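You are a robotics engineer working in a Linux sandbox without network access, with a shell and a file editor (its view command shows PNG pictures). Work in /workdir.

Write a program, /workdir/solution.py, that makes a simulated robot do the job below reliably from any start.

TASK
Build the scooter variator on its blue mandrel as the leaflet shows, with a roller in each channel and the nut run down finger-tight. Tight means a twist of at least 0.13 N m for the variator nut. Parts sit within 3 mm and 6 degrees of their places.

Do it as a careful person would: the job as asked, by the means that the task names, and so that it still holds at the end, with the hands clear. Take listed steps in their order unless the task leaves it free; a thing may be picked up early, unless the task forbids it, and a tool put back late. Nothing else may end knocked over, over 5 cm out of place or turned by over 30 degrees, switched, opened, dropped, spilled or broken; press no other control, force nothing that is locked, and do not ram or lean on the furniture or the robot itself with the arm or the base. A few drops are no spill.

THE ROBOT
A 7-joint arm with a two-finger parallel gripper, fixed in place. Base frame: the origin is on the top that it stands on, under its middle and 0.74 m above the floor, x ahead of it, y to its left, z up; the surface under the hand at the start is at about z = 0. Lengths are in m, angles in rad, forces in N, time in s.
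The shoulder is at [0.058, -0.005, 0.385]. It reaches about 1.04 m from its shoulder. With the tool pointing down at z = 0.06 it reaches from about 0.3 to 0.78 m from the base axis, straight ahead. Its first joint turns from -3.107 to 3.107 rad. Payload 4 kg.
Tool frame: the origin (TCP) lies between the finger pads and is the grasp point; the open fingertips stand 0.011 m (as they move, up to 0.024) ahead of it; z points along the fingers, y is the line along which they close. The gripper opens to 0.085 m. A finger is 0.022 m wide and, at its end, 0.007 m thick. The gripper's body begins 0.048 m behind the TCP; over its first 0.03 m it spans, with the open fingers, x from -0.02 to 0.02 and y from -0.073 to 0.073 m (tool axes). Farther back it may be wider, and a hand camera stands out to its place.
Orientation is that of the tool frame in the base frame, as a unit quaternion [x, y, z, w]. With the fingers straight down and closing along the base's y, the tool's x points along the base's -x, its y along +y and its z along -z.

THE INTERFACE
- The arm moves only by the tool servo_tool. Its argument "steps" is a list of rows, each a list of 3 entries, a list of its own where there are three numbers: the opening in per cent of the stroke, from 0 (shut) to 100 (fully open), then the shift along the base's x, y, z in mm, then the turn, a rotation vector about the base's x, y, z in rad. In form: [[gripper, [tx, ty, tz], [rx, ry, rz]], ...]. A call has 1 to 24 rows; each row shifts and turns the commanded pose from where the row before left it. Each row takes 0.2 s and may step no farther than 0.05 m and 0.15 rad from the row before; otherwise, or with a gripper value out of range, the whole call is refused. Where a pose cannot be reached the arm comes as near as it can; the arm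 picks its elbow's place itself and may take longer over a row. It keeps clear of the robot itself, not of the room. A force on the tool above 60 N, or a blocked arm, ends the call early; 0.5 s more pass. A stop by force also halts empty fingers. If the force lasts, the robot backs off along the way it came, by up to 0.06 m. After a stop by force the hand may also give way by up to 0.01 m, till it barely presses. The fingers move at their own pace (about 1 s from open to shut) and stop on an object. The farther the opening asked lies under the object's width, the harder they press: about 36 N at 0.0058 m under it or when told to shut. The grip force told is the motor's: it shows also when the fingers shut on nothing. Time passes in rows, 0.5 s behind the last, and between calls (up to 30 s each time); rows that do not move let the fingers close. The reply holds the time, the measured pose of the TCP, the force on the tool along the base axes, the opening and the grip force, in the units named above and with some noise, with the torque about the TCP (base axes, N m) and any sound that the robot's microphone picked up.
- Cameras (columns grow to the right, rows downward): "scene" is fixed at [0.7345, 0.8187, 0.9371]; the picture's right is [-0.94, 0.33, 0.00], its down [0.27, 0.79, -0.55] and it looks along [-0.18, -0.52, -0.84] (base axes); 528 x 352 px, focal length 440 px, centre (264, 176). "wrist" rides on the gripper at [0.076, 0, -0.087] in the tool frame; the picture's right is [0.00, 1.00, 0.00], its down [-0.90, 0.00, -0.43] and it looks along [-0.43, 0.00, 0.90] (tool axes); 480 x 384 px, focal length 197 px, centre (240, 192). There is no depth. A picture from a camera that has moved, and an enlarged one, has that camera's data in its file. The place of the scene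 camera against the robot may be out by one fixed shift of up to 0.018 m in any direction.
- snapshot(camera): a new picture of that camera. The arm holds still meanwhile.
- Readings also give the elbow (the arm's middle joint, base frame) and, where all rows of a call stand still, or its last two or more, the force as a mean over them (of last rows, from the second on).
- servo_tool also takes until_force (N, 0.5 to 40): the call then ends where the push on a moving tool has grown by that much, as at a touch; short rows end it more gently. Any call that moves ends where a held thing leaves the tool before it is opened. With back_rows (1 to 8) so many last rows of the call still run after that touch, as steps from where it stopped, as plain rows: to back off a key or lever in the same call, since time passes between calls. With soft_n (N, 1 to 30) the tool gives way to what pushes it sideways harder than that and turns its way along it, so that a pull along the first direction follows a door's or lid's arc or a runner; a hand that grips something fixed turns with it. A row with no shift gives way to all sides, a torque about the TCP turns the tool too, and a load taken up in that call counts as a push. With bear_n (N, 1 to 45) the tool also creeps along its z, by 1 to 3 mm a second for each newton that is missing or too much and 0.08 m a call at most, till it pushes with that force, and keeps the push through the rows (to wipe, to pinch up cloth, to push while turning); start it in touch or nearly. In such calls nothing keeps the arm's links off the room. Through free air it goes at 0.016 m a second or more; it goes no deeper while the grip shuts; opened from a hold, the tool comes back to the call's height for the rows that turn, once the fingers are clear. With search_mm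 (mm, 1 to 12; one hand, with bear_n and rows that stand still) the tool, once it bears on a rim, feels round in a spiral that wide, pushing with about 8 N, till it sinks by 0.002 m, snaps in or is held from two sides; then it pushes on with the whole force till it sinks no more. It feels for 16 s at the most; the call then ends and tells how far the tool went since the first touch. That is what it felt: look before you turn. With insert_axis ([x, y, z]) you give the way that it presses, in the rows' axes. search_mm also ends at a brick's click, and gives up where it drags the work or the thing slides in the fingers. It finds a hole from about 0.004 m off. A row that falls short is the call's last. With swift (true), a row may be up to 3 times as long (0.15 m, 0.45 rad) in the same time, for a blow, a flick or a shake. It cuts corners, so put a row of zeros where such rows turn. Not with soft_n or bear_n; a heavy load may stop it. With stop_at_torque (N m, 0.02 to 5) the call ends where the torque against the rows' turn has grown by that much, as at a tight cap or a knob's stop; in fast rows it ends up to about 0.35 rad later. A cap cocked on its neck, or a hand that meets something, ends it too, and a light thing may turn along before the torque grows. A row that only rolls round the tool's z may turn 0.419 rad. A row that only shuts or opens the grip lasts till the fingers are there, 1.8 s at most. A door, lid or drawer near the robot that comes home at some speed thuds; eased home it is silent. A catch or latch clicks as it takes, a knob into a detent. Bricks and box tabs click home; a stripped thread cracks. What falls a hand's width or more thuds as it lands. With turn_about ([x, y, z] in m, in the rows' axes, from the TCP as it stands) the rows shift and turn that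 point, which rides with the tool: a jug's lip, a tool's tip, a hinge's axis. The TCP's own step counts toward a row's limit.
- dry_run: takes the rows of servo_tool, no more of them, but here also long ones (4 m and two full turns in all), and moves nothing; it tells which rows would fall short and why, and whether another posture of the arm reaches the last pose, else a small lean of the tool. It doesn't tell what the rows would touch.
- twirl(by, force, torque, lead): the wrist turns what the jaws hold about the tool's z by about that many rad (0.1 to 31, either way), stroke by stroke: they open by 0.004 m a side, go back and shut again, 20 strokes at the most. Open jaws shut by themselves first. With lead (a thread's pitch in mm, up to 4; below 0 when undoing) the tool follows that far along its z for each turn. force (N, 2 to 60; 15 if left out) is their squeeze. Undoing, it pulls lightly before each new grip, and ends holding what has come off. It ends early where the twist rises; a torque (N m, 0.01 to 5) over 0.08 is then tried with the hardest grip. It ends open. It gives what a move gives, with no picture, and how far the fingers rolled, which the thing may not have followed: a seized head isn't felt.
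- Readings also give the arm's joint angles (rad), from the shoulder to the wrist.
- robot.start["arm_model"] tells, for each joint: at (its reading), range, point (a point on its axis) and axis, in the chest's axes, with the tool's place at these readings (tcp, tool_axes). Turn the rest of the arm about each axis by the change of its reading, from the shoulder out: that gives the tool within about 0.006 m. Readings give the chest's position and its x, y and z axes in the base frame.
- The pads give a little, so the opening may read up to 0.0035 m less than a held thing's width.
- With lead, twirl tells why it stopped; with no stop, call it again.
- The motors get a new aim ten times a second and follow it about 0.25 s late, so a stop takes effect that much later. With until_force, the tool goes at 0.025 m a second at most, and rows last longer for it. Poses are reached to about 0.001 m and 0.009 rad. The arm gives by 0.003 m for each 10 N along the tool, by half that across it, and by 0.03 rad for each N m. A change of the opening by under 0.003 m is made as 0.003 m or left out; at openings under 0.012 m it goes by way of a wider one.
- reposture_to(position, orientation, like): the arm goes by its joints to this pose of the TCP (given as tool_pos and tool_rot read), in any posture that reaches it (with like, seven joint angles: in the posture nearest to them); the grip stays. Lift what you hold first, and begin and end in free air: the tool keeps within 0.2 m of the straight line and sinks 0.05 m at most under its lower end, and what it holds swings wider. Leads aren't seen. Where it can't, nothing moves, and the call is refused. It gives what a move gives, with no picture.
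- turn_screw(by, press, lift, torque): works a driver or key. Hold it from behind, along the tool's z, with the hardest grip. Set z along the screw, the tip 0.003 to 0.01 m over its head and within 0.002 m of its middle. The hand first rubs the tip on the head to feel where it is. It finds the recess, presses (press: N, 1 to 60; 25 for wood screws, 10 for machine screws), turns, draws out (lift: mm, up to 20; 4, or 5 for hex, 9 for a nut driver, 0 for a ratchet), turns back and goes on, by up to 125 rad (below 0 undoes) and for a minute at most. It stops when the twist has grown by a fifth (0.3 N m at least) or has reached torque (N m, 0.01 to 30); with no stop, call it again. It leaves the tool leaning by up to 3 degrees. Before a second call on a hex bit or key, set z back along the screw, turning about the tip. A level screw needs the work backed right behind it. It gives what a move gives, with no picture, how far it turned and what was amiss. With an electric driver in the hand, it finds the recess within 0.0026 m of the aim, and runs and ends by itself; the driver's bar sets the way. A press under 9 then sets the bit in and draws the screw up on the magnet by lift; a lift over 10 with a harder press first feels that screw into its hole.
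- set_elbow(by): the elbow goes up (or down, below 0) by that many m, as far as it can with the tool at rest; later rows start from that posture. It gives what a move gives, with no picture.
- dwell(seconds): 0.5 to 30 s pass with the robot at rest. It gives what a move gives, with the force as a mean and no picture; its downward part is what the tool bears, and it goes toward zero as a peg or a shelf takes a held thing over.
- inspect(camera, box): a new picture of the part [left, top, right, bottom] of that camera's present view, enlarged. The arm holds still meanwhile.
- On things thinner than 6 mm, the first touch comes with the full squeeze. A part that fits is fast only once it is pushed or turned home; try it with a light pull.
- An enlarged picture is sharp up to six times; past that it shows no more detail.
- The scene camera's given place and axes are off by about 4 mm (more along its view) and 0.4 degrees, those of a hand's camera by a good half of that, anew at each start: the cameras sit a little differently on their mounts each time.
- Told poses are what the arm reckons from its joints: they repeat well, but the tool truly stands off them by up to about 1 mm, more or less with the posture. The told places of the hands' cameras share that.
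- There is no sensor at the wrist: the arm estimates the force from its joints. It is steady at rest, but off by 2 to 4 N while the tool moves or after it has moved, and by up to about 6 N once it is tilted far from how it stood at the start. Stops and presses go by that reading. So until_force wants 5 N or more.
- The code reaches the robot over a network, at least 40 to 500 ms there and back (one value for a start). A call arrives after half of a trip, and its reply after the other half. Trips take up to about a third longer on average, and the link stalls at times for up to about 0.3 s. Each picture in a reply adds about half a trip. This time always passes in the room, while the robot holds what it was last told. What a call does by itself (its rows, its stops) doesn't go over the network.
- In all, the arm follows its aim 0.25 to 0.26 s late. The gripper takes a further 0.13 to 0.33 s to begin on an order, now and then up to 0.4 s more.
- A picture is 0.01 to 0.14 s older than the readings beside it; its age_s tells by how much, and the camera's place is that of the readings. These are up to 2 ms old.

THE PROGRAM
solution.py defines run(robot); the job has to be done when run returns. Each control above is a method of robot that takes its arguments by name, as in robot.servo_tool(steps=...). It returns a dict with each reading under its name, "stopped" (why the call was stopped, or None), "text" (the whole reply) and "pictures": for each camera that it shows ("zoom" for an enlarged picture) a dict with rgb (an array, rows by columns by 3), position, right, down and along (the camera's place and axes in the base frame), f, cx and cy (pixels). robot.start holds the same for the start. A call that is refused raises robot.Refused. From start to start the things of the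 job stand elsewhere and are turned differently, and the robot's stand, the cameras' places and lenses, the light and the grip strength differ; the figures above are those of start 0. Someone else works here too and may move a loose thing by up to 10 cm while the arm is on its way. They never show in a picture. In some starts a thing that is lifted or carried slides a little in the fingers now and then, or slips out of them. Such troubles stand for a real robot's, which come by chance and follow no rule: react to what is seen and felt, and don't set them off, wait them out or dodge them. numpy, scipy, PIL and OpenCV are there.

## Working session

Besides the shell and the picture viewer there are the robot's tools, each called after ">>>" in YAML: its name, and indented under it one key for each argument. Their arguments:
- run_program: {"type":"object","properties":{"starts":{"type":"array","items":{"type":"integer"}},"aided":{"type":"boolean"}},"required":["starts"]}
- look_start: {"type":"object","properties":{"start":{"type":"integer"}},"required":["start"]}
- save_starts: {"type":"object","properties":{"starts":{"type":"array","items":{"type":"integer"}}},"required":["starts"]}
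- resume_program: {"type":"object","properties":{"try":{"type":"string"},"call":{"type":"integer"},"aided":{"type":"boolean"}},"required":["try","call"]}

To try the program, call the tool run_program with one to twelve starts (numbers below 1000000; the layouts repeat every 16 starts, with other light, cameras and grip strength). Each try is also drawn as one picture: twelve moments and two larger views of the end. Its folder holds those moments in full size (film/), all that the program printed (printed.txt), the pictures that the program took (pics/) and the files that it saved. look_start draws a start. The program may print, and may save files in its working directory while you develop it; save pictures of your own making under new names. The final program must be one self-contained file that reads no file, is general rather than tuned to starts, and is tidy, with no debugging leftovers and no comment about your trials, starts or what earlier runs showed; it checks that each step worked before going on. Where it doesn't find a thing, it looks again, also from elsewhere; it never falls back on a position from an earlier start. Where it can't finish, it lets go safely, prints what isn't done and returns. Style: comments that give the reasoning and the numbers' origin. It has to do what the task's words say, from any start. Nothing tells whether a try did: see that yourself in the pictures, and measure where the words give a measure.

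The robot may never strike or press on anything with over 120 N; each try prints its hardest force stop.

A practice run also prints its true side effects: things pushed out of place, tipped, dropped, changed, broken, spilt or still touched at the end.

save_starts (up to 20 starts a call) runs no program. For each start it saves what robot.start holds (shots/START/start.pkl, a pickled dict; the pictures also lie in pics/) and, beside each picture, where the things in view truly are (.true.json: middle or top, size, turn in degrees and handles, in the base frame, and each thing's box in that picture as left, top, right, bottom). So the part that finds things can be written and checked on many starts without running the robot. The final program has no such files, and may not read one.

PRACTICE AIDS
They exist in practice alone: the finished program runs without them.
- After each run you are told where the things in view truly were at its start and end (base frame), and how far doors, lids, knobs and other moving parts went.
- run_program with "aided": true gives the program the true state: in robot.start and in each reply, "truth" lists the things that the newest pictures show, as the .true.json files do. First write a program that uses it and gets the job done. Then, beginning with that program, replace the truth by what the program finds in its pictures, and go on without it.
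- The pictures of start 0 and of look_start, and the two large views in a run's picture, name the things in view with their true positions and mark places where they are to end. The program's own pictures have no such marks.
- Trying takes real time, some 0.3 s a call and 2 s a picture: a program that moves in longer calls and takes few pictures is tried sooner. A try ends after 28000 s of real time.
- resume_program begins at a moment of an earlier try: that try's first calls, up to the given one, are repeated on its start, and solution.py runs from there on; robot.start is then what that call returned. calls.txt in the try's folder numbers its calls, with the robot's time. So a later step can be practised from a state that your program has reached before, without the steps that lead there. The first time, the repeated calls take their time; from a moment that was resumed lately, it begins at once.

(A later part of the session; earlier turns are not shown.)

```bash
cd /workdir && cat src/10_head.py src/20_arm.py src/30_parts.py
```

```text
"""Builds the scooter variator on its mandrel, in the order of the leaflet.

The hand camera maps the bench and is calibrated on the mandrel. Each part is then found by
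fitting its edges in close-ups, gripped, measured again in the fingers, lowered under a force
guard and checked in its place. A part that was moved, slid or fell is looked for and taken again.

Lengths are in m and angles in rad; part drawings are in mm. A part's frame has its origin in
the middle of its underside. The sizes were measured in enlarged pictures from several sides.
"""
import itertools
from contextlib import suppress
from functools import cache, cached_property, partial

import cv2
import numpy as np
from scipy import ndimage
from scipy.optimize import least_squares
from scipy.spatial.transform import Rotation

MM = 1e-3
DEG = np.pi / 180
UP = np.array([0.0, 0.0, 1.0])


class Setback(Exception):
    """A step did not work out; the part is looked for and the step is tried again."""


class GiveUp(Exception):
    """The job can't be finished."""


# ---------------------------------------------------------------------------------------------
# Geometry
# ---------------------------------------------------------------------------------------------

def wrap(angle, period=2 * np.pi):
    return (angle + period / 2) % period - period / 2


def heading(angle):
    return np.array([np.cos(angle), np.sin(angle), 0.0])


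def bearing(vector):
    return float(np.arctan2(vector[1], vector[0]))


def unit(vectors):
    return vectors / np.maximum(np.linalg.norm(vectors, axis=-1, keepdims=True), 1e-12)


def turn(rotvec):
    return Rotation.from_rotvec(rotvec).as_matrix()


def flat_distance(a, b):
    return float(np.hypot(a[0] - b[0], a[1] - b[1]))


class Pose:
    """A rigid placement: position p and rotation R."""

    def __init__(self, p, R=np.eye(3)):
        self.p, self.R = np.array(p, float), np.array(R, float)

    def __matmul__(self, other):
        return Pose(self.p + self.R @ other.p, self.R @ other.R)

    def inverse(self):
        return Pose(-self.R.T @ self.p, self.R.T)

    def apply(self, points):
        return np.asarray(points) @ self.R.T + self.p

    def local(self, points):
        return (np.asarray(points) - self.p) @ self.R

    def shifted(self, shift):
        return Pose(self.p + shift, self.R)

    def turned(self, rotvec, about):
        R = turn(rotvec)
        return Pose(about + R @ (self.p - about), R @ self.R)

    @property
    def yaw(self):
        return bearing(self.R[:, 0])

    @property
    def lean(self):
        """The angle between the frame's z and the vertical."""
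        return float(np.arccos(np.clip(self.R[2, 2], -1, 1)))


def upright(p, yaw=0.0):
    return Pose(p, turn(yaw * UP))


def tool_axes(yaw, tilt=0.0):
    """Fingers down and closing level, the camera's side toward yaw. Tilt swings the fingertips
    toward that side, which brings the camera over them."""
    side = heading(yaw)
    return np.column_stack([side * np.cos(tilt) + UP * np.sin(tilt), np.cross(side, UP),
                            side * np.sin(tilt) - UP * np.cos(tilt)])


def tool_angles(R):
    """The yaw and tilt that tool_axes takes."""
    side = np.cross(UP, R[:, 1])
    return bearing(side), float(np.arctan2(R[:, 2] @ side, -R[2, 2]))


# ---------------------------------------------------------------------------------------------
# The hand and the arm
# ---------------------------------------------------------------------------------------------

STROKE = 0.085
CAMERA_AT = np.array([0.076, 0.0, -0.087])   # tool frame, from the data sheet
CAMERA_DIP = np.arctan2(0.43, 0.90)          # at this tilt the camera looks straight down
PAD_HALF_WIDTH = 0.011
PALM_Z = -0.048


def tip_z(width):
    """How far the fingertips stand ahead of the TCP; felt by touching the bench."""
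    return float(np.interp(width, [0, 0.025, 0.04, 0.051, 0.07, STROKE],
                           [0.0243, 0.0243, 0.0229, 0.021, 0.0165, 0.0112]))


def hand_boxes(width):
    """The hand as boxes (low corner, high corner) in the tool frame, from side views of it."""
    w, t = width / 2 / MM, tip_z(width) / MM
    elbow = np.interp(width, [0, STROKE], [60, 74])
    finger = [((-11, w, t - 38), (11, w + 7, t)),                  # pad
              ((-11, w + 5, t - 42), (11, w + 14, t - 9)),         # its holder
              ((-19.5, max(w - 3, 5), t - 58), (19.5, w + 24, t - 42)),
              ((-19.5, 9, -50), (19.5, (w + 24 + elbow) / 2, t - 58))]
    boxes = finger + [((lo[0], -hi[1], lo[2]), (hi[0], -lo[1], hi[2])) for lo, hi in finger]
    boxes += [((-20, -elbow, -100), (20, elbow, PALM_Z / MM)),     # palm and linkage
              ((-39, -42, -145), (39, 42, -78)),                   # motor housing
              ((-54, -20, -129), (-30, 20, -88)),                  # box opposite the camera
              ((38, -20, -126), (104, 20, -90)),                   # camera and bracket
              ((0, -48, -182), (89, 48, -148)),                    # the wrist's own sensor head
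              ((-46, -46, -330), (46, 46, -140))]                  # wrist
    return np.array(boxes, float) * MM


def hand_points(width):
    """Points on the hand's skin for clearance checks, closest together on the fingers."""
    return skin(round(width, 3))


@cache
def skin(width):
    points = []
    for lo, hi in hand_boxes(width):
        spacing = 0.004 if hi[2] > -0.005 else 0.009 if hi[2] > -0.06 else 0.015
        axes = [np.linspace(a, b, int(np.ceil((b - a) / spacing)) + 1) for a, b in zip(lo, hi)]
        grid = np.stack(np.meshgrid(*axes), -1).reshape(-1, 3)
        points.append(grid[(np.isclose(grid, lo) | np.isclose(grid, hi)).any(1)])
    return np.vstack(points)


class Arm:
    """Moves the tool and keeps the newest readings."""

    def __init__(self, robot):
        self.robot, self.reading = robot, robot.start
        # Rows are steps of the commanded pose, which the measured one only trails.
        self.aim, self.opening = self.tool, 100.0
        self.model, chest = robot.start["arm_model"], robot.start["chest position"]
        self.pivots, self.limits = np.add(self.model["point"], chest), np.array(self.model["range"])
        self.first_tool = Pose(np.add(self.model["tcp"], chest),
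                               np.transpose(self.model["tool_axes"]))
        self.shoulder = np.array([*self.pivots[0, :2], self.pivots[1, 2]])
        self.upper_arm, self.forearm, self.hand_length = np.linalg.norm(
            np.diff([*self.pivots[1::2], self.first_tool.p], axis=0), axis=1)

    def call(self, control, **arguments):
        reply = getattr(self.robot, control)(**arguments)
        if "tool_pos" in reply:
            self.reading = reply
        if reply.get("stopped") or control == "twirl":
            self.aim = self.tool
        return reply

    @property
    def tool(self):
        return Pose(self.reading["tool_pos"],
                    Rotation.from_quat(self.reading["tool_rot"]).as_matrix())

    @property
    def joints(self):
        return np.array(self.reading["joint angles"])

    @property
    def width(self):
        return self.reading["width"]

    def polar(self, point):
        """Distance and bearing from the first joint's axis."""
        return flat_distance(point, self.shoulder), bearing(np.asarray(point) - self.shoulder)

    def at_polar(self, radius, azimuth, z):
        return np.array([*(self.shoulder + radius * heading(azimuth))[:2], z])

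    def posture(self, tool):
        """Joint angles with the elbow up, or None where the pose is too near a joint's end."""
        wrist = tool.p - self.hand_length * tool.R[:, 2]
        radius, azimuth = self.polar(wrist)
        height, a, b = wrist[2] - self.shoulder[2], self.upper_arm, self.forearm
        cosine = (radius ** 2 + height ** 2 - a * a - b * b) / (2 * a * b)
        # The elbow keeps 0.3 rad from straight and 0.1 rad from its stop.
        if not np.cos(self.limits[3, 1] - 0.1) < cosine < np.cos(0.3):
            return None
        elbow = np.arccos(cosine)
        lift = np.arctan2(radius, height) - np.arctan2(b * np.sin(elbow), a + b * cosine)
        forearm = turn(azimuth * UP) @ turn([0, lift + elbow, 0])
        R = forearm.T @ tool.R
        roll = wrap(np.arctan2(R[1, 2], R[0, 2]), np.pi)
        R = turn(-roll * UP) @ R
        bend = np.arctan2(R[0, 2], R[2, 2])
        R = turn([0, -bend, 0]) @ R
        spin = wrap(np.pi - bearing(R[:, 0]))
        joints = np.array([azimuth, lift, 0.0, elbow, -roll, bend, spin])
        return joints if (np.abs(joints) < self.limits[:, 1] - 0.1).all() else None

    def overhead(self, pose, height):
        """The pose raised to that height and drawn in as far as the reach demands, or None."""
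        inward = -heading(self.polar(pose.p)[1])
        raised = (pose.shifted(UP * max(height - pose.p[2], 0) + inward * 0.01 * k) for k in range(9))
        return next((pose for pose in raised if self.posture(pose) is not None), None)

    def way_to(self, joints):
        """The poses that the tool passes while the joints turn evenly to these angles."""
        change = joints - self.joints
        count = int(np.abs(change / [0.05, 0.05, 0.05, 0.05, 0.12, 0.12, 0.12]).max()) + 1
        way = []
        for turns in self.joints - self.model["at"] + np.outer(np.arange(1, count + 1), change / count):
            way.append(self.first_tool)
            for angle, axis, pivot in list(zip(turns, self.model["axis"], self.pivots))[::-1]:
                way[-1] = way[-1].turned(np.multiply(axis, angle), pivot)
        return way

    def rows(self, poses):
        return [[self.opening, ((pose.p - last.p) / MM).tolist(),
                 Rotation.from_matrix(pose.R @ last.R.T).as_rotvec().tolist()]
                for last, pose in zip([self.aim, *poses], poses)]

    def reaches(self, tool):
        """Asks the robot, which also knows its own stand."""
        verdict = self.call("dry_run", steps=self.rows([tool])).get("would fall short")
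        return not verdict or "another posture" in verdict

    def move(self, *goals, step=0.03, **options):
        """Goes straight from goal to goal. Returns why it stopped early, or None."""
        poses = []
        for start, goal in zip([self.aim, *goals], goals):
            shift, rotvec = goal.p - start.p, Rotation.from_matrix(goal.R @ start.R.T).as_rotvec()
            count = int(max(np.linalg.norm(shift) / step, np.linalg.norm(rotvec) / 0.14)) + 1
            poses += [Pose(start.p + shift * k / count, turn(rotvec * k / count) @ start.R)
                      for k in range(1, count + 1)]
        rows = self.rows(poses)
        for first in range(0, len(rows), 24):
            stopped = self.call("servo_tool", steps=rows[first:first + 24], **options)["stopped"]
            if stopped:
                return stopped
        self.aim = goals[-1]
        return None if "until_force" in options else self.settle(goals[-1])

    def settle(self, goal):
        """At full stretch the arm may still trail by 7 mm when it replies."""
        miss = self.tool.inverse() @ goal
        near = np.linalg.norm(miss.p) < 0.01 and Rotation.from_matrix(miss.R).magnitude() < 3 * DEG
        self.aim = goal if near else self.tool
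        return None if near else "the arm fell short of its aim"

    def swing(self, tool):
        """Goes to the pose by the joints, which also puts the elbow back on top: rows let it
        stray. Returns why it stopped early, or None."""
        joints = self.posture(tool)
        try:
            reply = self.call("reposture_to", position=tool.p.tolist(), like=joints.tolist(),
                              orientation=Rotation.from_matrix(tool.R).as_quat().tolist())
            return reply["stopped"] or self.settle(tool)
        except self.robot.Refused:
            log('  REFUSED', self.joints, joints)  # dbg
            if abs(self.joints[4]) > np.pi / 2:
                self.unwind()
            return self.move(*self.way_to(joints)[:-1], tool, step=0.045)

    def unwind(self):
        """Rows that pass near the wrist's singular pose can leave the wrist turned over. High
        over the bench, the forearm's roll is taken out with the wrist half bent."""
        azimuth = self.polar(self.tool.p)[1]
        home = Pose(self.at_polar(0.42, azimuth, 0.4), tool_axes(azimuth))
        self.move(Pose(home.p, self.tool.R @ turn(UP * self.joints[6] / 2)))
        self.call("set_elbow", by=0.4)
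        joints = self.posture(home)
        self.move(*self.way_to(np.r_[joints[:5], 0.6 * np.sign(self.joints[5]), 0]), step=0.045)
        self.move(*self.way_to(joints), step=0.045)

    def set_width(self, width):
        self.opening = float(np.clip(100 * width / STROKE, 0, 100))
        self.call("servo_tool", steps=[[self.opening, [0, 0, 0], [0, 0, 0]]])

# ---------------------------------------------------------------------------------------------
# Drawings of the parts (mm)
# ---------------------------------------------------------------------------------------------

def circle(radius, z, centre=(0, 0)):
    angles = np.linspace(0, 2 * np.pi, 97)
    return np.column_stack([centre[0] + radius * np.cos(angles),
                            centre[1] + radius * np.sin(angles), np.full(97, z)])


def loop(corners, z):
    return np.array([(x, y, z) for x, y in [*corners, corners[0]]], float)


def around(lines, count):
    """The lines, repeated so many times round the z axis."""
    return [np.asarray(line, float) @ turn(UP * 2 * np.pi * k / count).T
            for k in range(count) for line in lines]


def box_corners(low, high):
    return np.array(list(itertools.product(*zip(low, high))))


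def uprights(corners, low, high):
    return [[(x, y, low), (x, y, high)] for x, y in corners]


class Part:
    """A part's edges, to fit to pictures, and its solids, to tell what hides them.

    rings: (inner radius, outer radius below, outer radius above, z below, z above)
    boxes: (low corner, high corner, yaw)
    walls: (radius, z below, z above) of cylinders, whose outline depends on the view
    period: the turn after which the part looks the same; 0 if it is round
    """

    def __init__(self, name, radius, height, edges, rings=(), boxes=(), walls=(), period=0.0):
        self.name, self.period = name, period
        self.radius, self.height = radius * MM, height * MM
        self.middle = UP * self.height / 2
        self.rings, self.walls = np.array(rings, float) * MM, np.array(walls, float) * MM
        self.boxes = [(np.array(lo) * MM, np.array(hi) * MM, turn(UP * yaw))
                      for lo, hi, yaw in boxes]
        self.spacing = 0.5 + radius / 40
        samples = [self.sample(np.asarray(line, float)) for line in edges]
        self.points, self.tangents = (np.vstack(column) for column in zip(*samples))
        self.corners = np.vstack(
            [circle(r, z) for _, below, above, low, high in self.rings
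             for r, z in ((below, low), (above, high))]
            + [box_corners(low, high) @ R.T for low, high, R in self.boxes])

    def sample(self, line):
        steps = np.diff(line, axis=0)
        along = np.r_[0, np.cumsum(np.linalg.norm(steps, axis=1))]
        count = max(int(along[-1] / self.spacing), 1)
        at = (np.arange(count) + 0.5) * along[-1] / count
        points = np.column_stack([np.interp(at, along, line[:, k]) for k in range(3)])
        return points * MM, unit(steps[np.searchsorted(along, at) - 1])

    def outline(self, eye):
        """All edge points and tangents, with the walls' outlines as seen from eye."""
        pieces = [(self.points, self.tangents)]
        for radius, low, high in self.walls:
            distance = np.hypot(eye[0], eye[1])
            if distance > 1.5 * radius:
                for side in (-1, 1):
                    foot = radius * heading(bearing(eye) + side * np.arccos(radius / distance))
                    pieces.append(self.sample(np.array([foot + low * UP, foot + high * UP]) / MM))
        return (np.vstack(column) for column in zip(*pieces))

    def distance(self, points):
        """About how far the points lie outside the part; below 0 inside it."""
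        nearest = np.full(points.shape[:-1], np.inf)
        radius, z = np.hypot(points[..., 0], points[..., 1]), points[..., 2]
        for inner, below, above, low, high in self.rings:
            gap = np.maximum(radius - np.interp(z, [low, high], [below, above]),
                             np.maximum(low - z, z - high))
            nearest = np.minimum(nearest, np.maximum(gap, inner - radius) if inner else gap)
        for low, high, R in self.boxes:
            local = points @ R
            nearest = np.minimum(nearest, np.maximum(low - local, local - high).max(-1))
        return nearest

    def stance(self, R):
        """The part lying on the bench in that attitude, its middle over the origin."""
        middle = R @ self.middle
        return Pose([-middle[0], -middle[1], -(self.corners @ R[2]).min()], R)


def cylinder(radius, top, bottom=-0.1):
    """A plain stand-in for something that the hand has to keep clear of (sizes in m)."""
    r, h = radius / MM, top / MM
    return Part("obstacle", r, h, [[(0, 0, 0), (0, 0, h)]], [(0, r, r, bottom / MM, h)])


def ring_part(name, bore, radius, height, chamfer=0.0):
    edges = [circle(r, z) for r in (bore, radius - chamfer) for z in (0, height)]
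    if chamfer:
        edges += [circle(radius, chamfer), circle(radius, height - chamfer)]
    rings = [(bore, radius, radius, chamfer, height - chamfer),
             (bore, radius - chamfer, radius - chamfer, 0, height)]
    return Part(name, radius, height, edges, rings, walls=[(radius, chamfer, height - chamfer)])


def make_mandrel():
    plate = [(-61.3, -44.3), (61.3, -44.3), (61.3, 44.3), (-61.3, 44.3)]
    screws = [circle(4.3, 11.3, (x, y)) for x in (-52.3, 52.3) for y in (-35.1, 35.1)]
    edges = [loop(plate, 9), circle(18.1, 24), circle(17.8, 8.8), circle(5.2, 147), *screws]
    rings = [(0, 17.8, 18.1, 8, 24), (0, 7.9, 7.9, 23, 122.5), (0, 7.9, 6, 122.5, 126),
             (0, 6, 6, 126, 144), (0, 5.2, 5.2, 143, 147)]
    return Part("mandrel", 30, 147, edges, rings, [((-61.3, -44.3, 0), (61.3, 44.3, 8.8), 0)],
                [(7.9, 30, 122)], np.pi)


def make_dog():
    def tooth(z):
        return [r * heading(angle * DEG) + z * UP for r, angle in
                ((20.4, -15), (20.4, -10.7), (22.7, -6.7), (22.7, 6.7), (20.4, 10.7), (20.4, 15))]

    edges = [circle(8.4, 10), circle(8.4, 0), *around([tooth(10), tooth(0)], 12)]
    teeth = [((20, -2.7, 0), (22.5, 2.7, 10), k * 30 * DEG) for k in range(12)]
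    return Part("starter dog", 22.7, 10, edges, [(8.4, 20.4, 20.4, 0, 10)], teeth, period=30 * DEG)


def make_finned_face():
    edges = [circle(58.2, 10), circle(15.1, 31), circle(8.2, 31), circle(15.1, 21)]
    rings = [(8.2, 58.2, 58.2, 0, 10), (8.2, 58.2, 15.1, 10, 21), (8.2, 15.1, 15.1, 20, 31)]
    return Part("finned drive face", 58.2, 31, edges, rings)


def make_sliding_face():
    """The three posts stand at yaw 0, 120 and 240 degrees, the six channels at 30, 90 and on."""
    post = [(47.1, -2.55), (57.7, -2.55), (57.7, 2.55), (47.1, 2.55)]
    crown = [(48.35, -1.28), (57.7, -1.28), (57.7, 1.28), (48.35, 1.28)]
    ribs = [[(y, 19, 22), (y, 54, 22)] for y in (-10.32, -8.94, 8.94, 10.32)]
    edges = [circle(58.2, 26), circle(55.05, 26), *(circle(r, 32) for r in (12.2, 14, 18.1)),
             *around(ribs, 6), *around([*uprights(post, 26.5, 39), loop(crown, 42.1)], 3)]
    rings = [(12.2, 18.1, 18.1, 0, 32), (55.05, 58.2, 58.2, 10, 26), (12.2, 18, 58, 0, 10)]
    boxes = [((47.1, -2.55, 10), (57.7, 2.55, 40.5), k * 120 * DEG) for k in range(3)]
    boxes += [((17, y - 0.69, 10), (55, y + 0.69, 22), (30 + 60 * k) * DEG)
              for k in range(6) for y in (-9.63, 9.63)]
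    return Part("sliding face", 58.2, 42, edges, rings, boxes, period=120 * DEG)


def make_ramp_plate():
    """The three notches lie at yaw 0, 120 and 240 degrees."""
    rim = [54.2 * heading(angle * DEG) + 2.83 * UP for angle in np.linspace(6.8, 113.2, 40)]
    notch = [(x, y, 2.83) for x, y in ((53.8, -6.42), (41.8, -6.42), (41.8, 6.42), (53.8, 6.42))]
    edges = [circle(15.1, 17), circle(8.2, 17), circle(15.1, 7.1), *around([rim, notch], 3)]
    rings = [(8.2, 41.8, 41.8, 0, 2.8), (8.2, 38.15, 20, 2.8, 7), (8.2, 15.1, 15.1, 6, 17)]
    rim_solid = [((40, -14, 0), (52, 14, 2.8), (angle + k * 120) * DEG)
                 for k in range(3) for angle in (26, 48, 72, 94)]
    return Part("ramp plate", 54.2, 17, edges, rings, rim_solid, period=120 * DEG)


def make_guide():
    """The slot for the post opens toward +x. The head overhangs the foot on three sides."""
    slot = [(6.95, -2.95), (-0.45, -2.95), (-0.45, 2.95), (6.95, 2.95)]
    head = [(6.95, 9), (-7, 9), (-7, -9), (6.95, -9)]
    foot = [(6.95, 6.05), (-5, 6.05), (-5, -6.05), (6.95, -6.05)]
    sole = [(6.95, 5), (-3.9, 5), (-3.9, -5), (6.95, -5)]
    edges = [loop(head + slot, 16), loop(sole + slot, 0), loop([foot[0], *head, foot[3]], 7)[:-1],
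             *uprights(head, 7, 16), *uprights(foot, 2.7, 7), *uprights(slot, 0, 16)]
    boxes = [box for back, side, low, high in ((-7, 9, 7, 16), (-4.5, 5.6, 0, 8)) for box in (
        ((back, -side, low), (-0.45, side, high), 0), ((back, 2.95, low), (6.95, side, high), 0),
        ((back, -side, low), (6.95, -2.95, high), 0))]
    return Part("slide guide", 11.4, 16, edges, boxes=boxes, period=2 * np.pi)


def make_roller():
    edges = [circle(r, z) for r, end in ((10, 0.8), (9.2, 0), (6.5, 0)) for z in (end, 15 - end)]
    return Part("roller", 10, 15, edges, [(4, 10, 10, 0.8, 14.2), (4, 9.2, 9.2, 0, 15)],
                walls=[(10, 0.8, 14.2)])


def make_nut():
    """19 mm across its flats, which face yaw 0, 60 and on."""
    corners = [10.9 * heading((30 + 60 * k) * DEG)[:2] for k in range(6)]
    edges = [loop(corners, 13), loop(corners, 2.45), circle(6.38, 13), circle(6.38, 0),
             circle(13.05, 1.2), *uprights(corners, 3, 13)]
    rings = [(6.38, 13.05, 13.05, 0, 1.2), (6.38, 13.05, 9.4, 1.2, 2.4), (6.38, 9.4, 9.4, 0, 13)]
    flats = [((6.38, -5.45, 0), (9.44, 5.45, 13), k * 60 * DEG) for k in range(6)]
    return Part("nut", 13.1, 13, edges, rings, flats, period=60 * DEG)


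def make_rest():
    """The two rails that shim and washer lie on, for 30 mm to either side along x."""
    edges = [[(-30, y, 14), (30, y, 14)] for y in (-9.5, -6, 6, 9.5)]
    edges += [[(-30, y, 4), (30, y, 4)] for y in (-20, 20)]
    boxes = [((-80, -9.5, 0), (80, 9.5, 13.9), 0), ((-80, -20, 0), (80, 20, 3.9), 0)]
    return Part("rest", 20, 14, edges, boxes=boxes, period=np.pi)


MANDREL, REST = make_mandrel(), make_rest()
PLATE_TOP = 0.0088
DOG, FINNED, SLIDING, RAMP = make_dog(), make_finned_face(), make_sliding_face(), make_ramp_plate()
GUIDE, ROLLER, NUT = make_guide(), make_roller(), make_nut()
SHIM = ring_part("copper shim", 8.25, 15.1, 2)
BOSS = ring_part("drive boss", 8.2, 12, 35, chamfer=0.9)
COLLAR = ring_part("spacer collar", 8.25, 13, 12, chamfer=0.5)
WASHER = ring_part("washer", 6.3, 14.1, 2.5)
```

```bash
cd /workdir && cat src/40_vision.py
```

```text
# ---------------------------------------------------------------------------------------------
# Pictures, and fitting parts to them
# ---------------------------------------------------------------------------------------------

DIRECTIONS = 12     # edge directions are told apart in steps of 15 degrees


def told_camera(raw):
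    axes = np.column_stack([raw["right"], raw["down"], raw["along"]])
    return Pose(raw["position"], Rotation.from_matrix(axes).as_matrix())


class Picture:
    """A picture of the hand camera, with the hand's pose and opening at that moment."""

    def __init__(self, raw, tool, width, mount):
        self.rgb = raw["rgb"].astype(np.float32)
        self.told = told_camera(raw)
        self.camera = self.told @ mount
        self.f, self.centre = raw["f"], np.array([raw["cx"], raw["cy"]]) - 0.5
        self.size = np.array(self.rgb.shape[1::-1])
        self.tool, self.width = tool, width

    def project(self, points):
        local = self.camera.local(points)
        return self.centre + self.f * local[..., :2] / np.maximum(local[..., 2:], 1e-3)

    def ray(self, pixel):
        return unit(self.camera.R @ np.r_[(np.asarray(pixel) - self.centre) / self.f, 1.0])

    def on_plane(self, pixel, z):
        ray = self.ray(pixel)
        return self.camera.p + ray * (z - self.camera.p[2]) / min(ray[2], -0.05)

    def pixel_size(self, point):
        return self.camera.local(point)[2] / self.f

    def on_grid(self, image, origin, cell, cells, z):
        """An image of this picture's size, laid on a level grid at height z; 0 outside the view."""
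        lens = np.array([[self.f, 0, self.centre[0]], [0, self.f, self.centre[1]], [0, 0, 1]])
        corner = np.array([*origin, z]) - self.camera.p
        H = lens @ self.camera.R.T @ np.column_stack([[cell, 0, 0], [0, cell, 0], corner])
        laid = cv2.warpPerspective(image.astype(np.float32), H, (cells, cells),
                                   flags=cv2.INTER_LINEAR | cv2.WARP_INVERSE_MAP)
        index = np.arange(cells)
        laid[H[2, 0] * index + H[2, 1] * index[:, None] + H[2, 2] < 0.01] = 0    # behind the lens
        return laid

    def silhouette(self, bodies):
        """The pixels covered by these convex bodies, each given by points on it."""
        mask = np.zeros(self.rgb.shape[:2], np.uint8)
        for points in bodies:
            if self.camera.local(points)[:, 2].min() > 0.005:
                cv2.fillConvexPoly(mask, cv2.convexHull(np.round(self.project(points)).astype(np.int32)), 1)
        return mask > 0

    def shows(self, points, border=4):
        """Which points lie in the frame and not behind the hand."""
        points = np.atleast_2d(points)
        pixels = self.project(points)
        seen = ((pixels > border) & (pixels < self.size - 1 - border)).all(-1)
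        start = self.tool.local(points)
        way = self.tool.local(self.camera.p) - start
        way[np.abs(way) < 1e-9] = 1e-9
        for low, high in hand_boxes(self.width)[:9]:
            a, b = (low - 0.0008 - start) / way, (high + 0.0008 - start) / way
            enter, leave = np.minimum(a, b).max(-1), np.maximum(a, b).min(-1)
            seen &= ~((enter < leave) & (leave > 0) & (enter < 1))
        return seen

    @cached_property
    def smooth(self):
        return cv2.GaussianBlur(self.rgb, (0, 0), 1.0)

    @cached_property
    def gradient(self):
        """Per pixel and colour, the change per pixel to the right and downward."""
        return np.dstack([cv2.Sobel(self.smooth, cv2.CV_32F, 1, 0) / 8,
                          cv2.Sobel(self.smooth, cv2.CV_32F, 0, 1) / 8])

    @cached_property
    def noise(self):
        """Most of any picture is flat, so the median gradient is its grain."""
        return max(float(np.median(np.linalg.norm(self.gradient, axis=2))), 0.4)

    @cached_property
    def edge_maps(self):
        """For each direction of the normal, how surely a pixel lies on such an edge (0 to 1)."""
        right, down = self.gradient[..., :3], self.gradient[..., 3:]
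        xx, yy, xy = (right * right).sum(2), (down * down).sum(2), (right * down).sum(2)
        strength, angle = np.sqrt(xx + yy), 0.5 * np.arctan2(2 * xy, xx - yy)
        rows, columns = np.indices(strength.shape, np.float32)
        ridge = np.ones(strength.shape, bool)
        for side in (-1, 1):
            ridge &= strength >= cv2.remap(strength, columns + side * np.cos(angle),
                                           rows + side * np.sin(angle), cv2.INTER_LINEAR)
        sure = ridge * np.clip((strength / self.noise - 2) / 2.5, 0, 1)
        return [(sure * (np.abs(wrap(angle - k * np.pi / DIRECTIONS, np.pi)) < 0.3))
                .astype(np.float32) for k in range(DIRECTIONS)]

    @cached_property
    def chroma(self):
        """log(red / green) and log(blue / green), which light and shade leave alone."""
        log = np.log(cv2.GaussianBlur(self.rgb, (0, 0), 0.8) + 4)
        return log[..., [0, 2]] - log[..., [1]]


def visible_edges(picture, part, pose, others=()):
    """The part's edge points that the picture can show, and their tangents, in the part's frame.
    others are (part, pose) pairs that may stand in the way."""
    eye = pose.local(picture.camera.p)
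    points, tangents = part.outline(eye)
    keep = picture.shows(pose.apply(points))
    points, tangents = points[keep], tangents[keep]
    toward = unit(eye - points)
    keep = np.abs((toward * tangents).sum(1)) < 0.97
    sight = points[:, None] + toward[:, None] * np.geomspace(0.0006, 0.15, 28)[:, None]
    keep &= part.distance(sight).min(1) > -0.0001
    if others:
        sight = pose.apply(points[:, None] + toward[:, None] * np.arange(1, 140, 1.5)[:, None] * MM)
        for other, where in others:
            keep &= other.distance(where.local(sight)).min(1) > 0.0002
    return points[keep], tangents[keep]


def edge_normals(picture, pose, points, tangents):
    pixels = picture.project(pose.apply(points))
    along = unit(picture.project(pose.apply(points + 1e-4 * tangents)) - pixels)
    return pixels, along[:, ::-1] * [-1, 1]


def match_edges(picture, pixels, normals, reach):
    """Along each normal, the offset of the likeliest edge within reach pixels, and its weight."""
    steps = np.arange(-reach - 0.5, reach + 0.6, 0.5)
    at = (pixels[:, None] + steps[:, None] * normals[:, None]).astype(np.float32)
    right, down = (cv2.remap(np.ascontiguousarray(picture.gradient[..., k:k + 3]), at[..., 0],
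                             at[..., 1], cv2.INTER_CUBIC) for k in (0, 3))
    nx, ny = normals[:, 0, None, None], normals[:, 1, None, None]
    across = np.linalg.norm(right * nx + down * ny, axis=2)
    along = np.linalg.norm(down * nx - right * ny, axis=2)[:, 1:-1]
    before, here, after = across[:, :-2], across[:, 1:-1], across[:, 2:]
    sure = np.clip((here / picture.noise - 1.8) / 2.5, 0, 1)
    sure *= (here >= before) & (here >= after) & (along < 0.6 * here)
    best = np.argmax(sure * here ** 0.3 * np.exp(-(steps[1:-1] / reach) ** 2), axis=1)
    index = np.arange(len(best)), best
    bend = np.minimum(before[index] - 2 * here[index] + after[index], -1e-6)
    peak = np.clip(0.5 * (before[index] - after[index]) / bend, -1, 1)
    return steps[1:-1][best] + 0.5 * peak, sure[index]


class Fit:
    """A part's pose with the share of its visible edges that were found, and their worth: the
    length of the edges found less 0.6 of those missed, to weigh rival poses and parts."""

    def __init__(self, part, pose, share=0.0, worth=-np.inf):
        self.part, self.pose, self.share, self.worth = part, pose, share, worth

    @property
    def middle(self):
        return self.pose.apply(self.part.middle)


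def refine(pictures, part, pose, spread, others=(), reaches=(6, 4, 3, 2, 2), prior=None):
    """Moves the pose till the part's edges lie on the pictures'. spread says how far it may
    leave prior (the starting pose if none): along x, y, z and about them."""
    prior = pose if prior is None else prior
    stiffness = 1 / np.array(spread, float)
    edges = [visible_edges(picture, part, pose, others) for picture in pictures]
    views = [(picture, *edge) for picture, edge in zip(pictures, edges) if len(edge[0]) > 10]
    if not views:
        return Fit(part, pose)
    for reach in reaches:
        middle = pose.apply(part.middle)
        rows = [np.diag(stiffness)]
        wanted = [stiffness * np.r_[prior.apply(part.middle) - middle,
                                    Rotation.from_matrix(prior.R @ pose.R.T).as_rotvec()]]
        terms = []
        for picture, points, tangents in views:
            pixels, normals = edge_normals(picture, pose, points, tangents)
            offsets, sure = match_edges(picture, pixels, normals, reach)
            world = pose.apply(points)
            local = picture.camera.local(world)
            slope = np.column_stack([normals, -(normals * local[:, :2]).sum(1) / local[:, 2]])
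            slope = slope @ picture.camera.R.T * picture.f / local[:, 2:]
            # Neighbouring edge points err alike, so a picture counts as 60 points of 0.5 pixels.
            terms.append((np.hstack([slope, np.cross(world - middle, slope)]), offsets,
                          sure * 60 / max(len(sure), 60) / 0.5 ** 2))
        slope, offsets, weights = (np.concatenate(column) for column in zip(*terms))
        step = np.zeros(6)
        for _ in range(4):
            root = np.sqrt(weights / (1 + ((offsets - slope @ step) / (0.3 * reach)) ** 2))
            step = np.linalg.lstsq(np.vstack([*rows, slope * root[:, None]]),
                                   np.concatenate([*wanted, offsets * root]), rcond=None)[0]
        pose = pose.turned(step[3:], middle).shifted(step[:3])
    found = total = 0.0
    for picture, points, tangents in views:
        offsets, sure = match_edges(picture, *edge_normals(picture, pose, points, tangents), 3)
        found += (sure * np.exp(-(offsets / 1.8) ** 4)).sum()
        total += len(sure)
    return Fit(part, pose, found / total, (found - 0.6 * (total - found)) * part.spacing)


def search(picture, part, guesses, reach, others=(), keep=3, within=True):
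    """Slides each guessed pose over the picture by up to reach (m), level with the bench.
    Returns the few poses whose edges match best. within masks the pixels that count."""
    middle = guesses[0].apply(part.middle)
    size = picture.pixel_size(middle)
    shrink = max(int(round(0.0005 / size)), 1)       # cells of about half a millimetre
    span = int(reach / size / shrink) + 1
    maps = []
    for edges in picture.edge_maps:
        cells = cv2.dilate(edges * within, np.ones((shrink + 1,) * 2))[::shrink, ::shrink]
        maps.append(np.pad(cv2.GaussianBlur(cells, (0, 0), 0.7), span))
    windows = np.lib.stride_tricks.sliding_window_view(np.array(maps), (2 * span + 1,) * 2, (1, 2))
    results = []
    for guess in guesses:
        points, tangents = visible_edges(picture, part, guess, others)
        if len(points) < 10:
            continue
        pixels, normals = edge_normals(picture, guess, points, tangents)
        bins = np.round(np.arctan2(normals[:, 1], normals[:, 0]) / np.pi * DIRECTIONS).astype(int)
        column, row = np.minimum(np.round(pixels / shrink).astype(int),
                                 np.array(windows.shape[2:0:-1]) - 1).T
        score = windows[bins % DIRECTIONS, row, column].sum(0) - 0.25 * len(points)
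        centre = guess.apply(part.middle)
        for _ in range(2):
            v, u = np.unravel_index(np.argmax(score), score.shape)
            pixel = picture.project(centre) + (np.array([u, v]) - span) * shrink
            results.append((score[v, u], guess.shifted(picture.on_plane(pixel, centre[2]) - centre)))
            score[max(v - 3, 0):v + 4, max(u - 3, 0):u + 4] = -np.inf
    return [pose for _, pose in sorted(results, key=lambda result: -result[0])[:keep]]


def spun(part, pose, period=None):
    """The pose turned about the vertical in steps that move the part's rim by about 1.5 mm."""
    period = part.period if period is None else period
    count = max(int(period * part.radius / 0.0015), 1)
    return [pose.turned(UP * period * k / count, pose.apply(part.middle)) for k in range(count)]


def best_fit(fits):
    return max(fits, key=lambda fit: fit.worth, default=None)


def calibrate(pictures, fits):
    """Finds how the camera truly sits on the hand from views of the mandrel from all round.
    fits are the mandrel's poses in the single pictures. Returns the mount and the mandrel's pose."""
    matches = []
    for picture, fit in zip(pictures, fits):
        points, tangents = visible_edges(picture, MANDREL, fit.pose)
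        # The plate's rounded edges shift with the view; screws, shoulder and shaft don't.
        sharp = points[:, 2] > 0.0095
        pixels, normals = edge_normals(picture, fit.pose, points[sharp], tangents[sharp])
        offsets, sure = match_edges(picture, pixels, normals, 2.5)
        good = sure > 0.5
        matches.append((points[sharp][good], (pixels + offsets[:, None] * normals)[good],
                        normals[good]))

    def unpack(x):
        return Pose(x[:3] * MM, turn(x[3:6] * MM)), upright(x[6:9] * MM, x[9] * MM)

    def residuals(x):
        mount, mandrel = unpack(x)
        errors = [x[:3] / 3, x[3:6] / 4]      # the data sheet's few mm and mrad
        for picture, (points, pixels, normals) in zip(pictures, matches):
            picture.camera = picture.told @ mount
            errors.append(((picture.project(mandrel.apply(points)) - pixels) * normals).sum(1))
        return np.concatenate(errors)

    start = np.r_[np.zeros(6), fits[0].pose.p / MM, fits[0].pose.yaw / MM]
    solution = least_squares(residuals, start, loss="soft_l1").x
    residuals(solution)
    return unpack(solution)



class Eye:
    """The hand camera."""

    def __init__(self, arm):
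        self.arm, self.raw = arm, arm.reading["pictures"]["wrist"]
        self.told = arm.tool.inverse() @ told_camera(self.raw)
        self.mount = Pose(np.zeros(3))

    def take(self, box):
        raw = self.arm.call("inspect", camera="wrist", box=box)["pictures"]["zoom"]
        return Picture(raw, told_camera(raw) @ self.told.inverse(), self.arm.width, self.mount)

    def wide(self):
        """The part of the view that the open fingers leave free."""
        return self.take([105, 0, 375, 216])

    def close(self, point, radius):
        """An enlarged picture of what lies within radius of the point."""
        local = (self.arm.tool @ self.told @ self.mount).local(point)
        centre = np.array([self.raw["cx"], self.raw["cy"]])
        # Boxes keep the frame's 5 : 4; one of 80 x 64 pixels is the sharpest there is.
        half = np.clip(np.ceil(self.raw["f"] * radius / local[2] / 4), 8, 48) * np.array([5, 4])
        pixel = np.round(centre + self.raw["f"] * local[:2] / local[2])
        pixel = np.clip(pixel, half, np.array(self.raw["rgb"].shape[1::-1]) - half)
        return self.take([int(side) for side in (*(pixel - half), *(pixel + half))])
```

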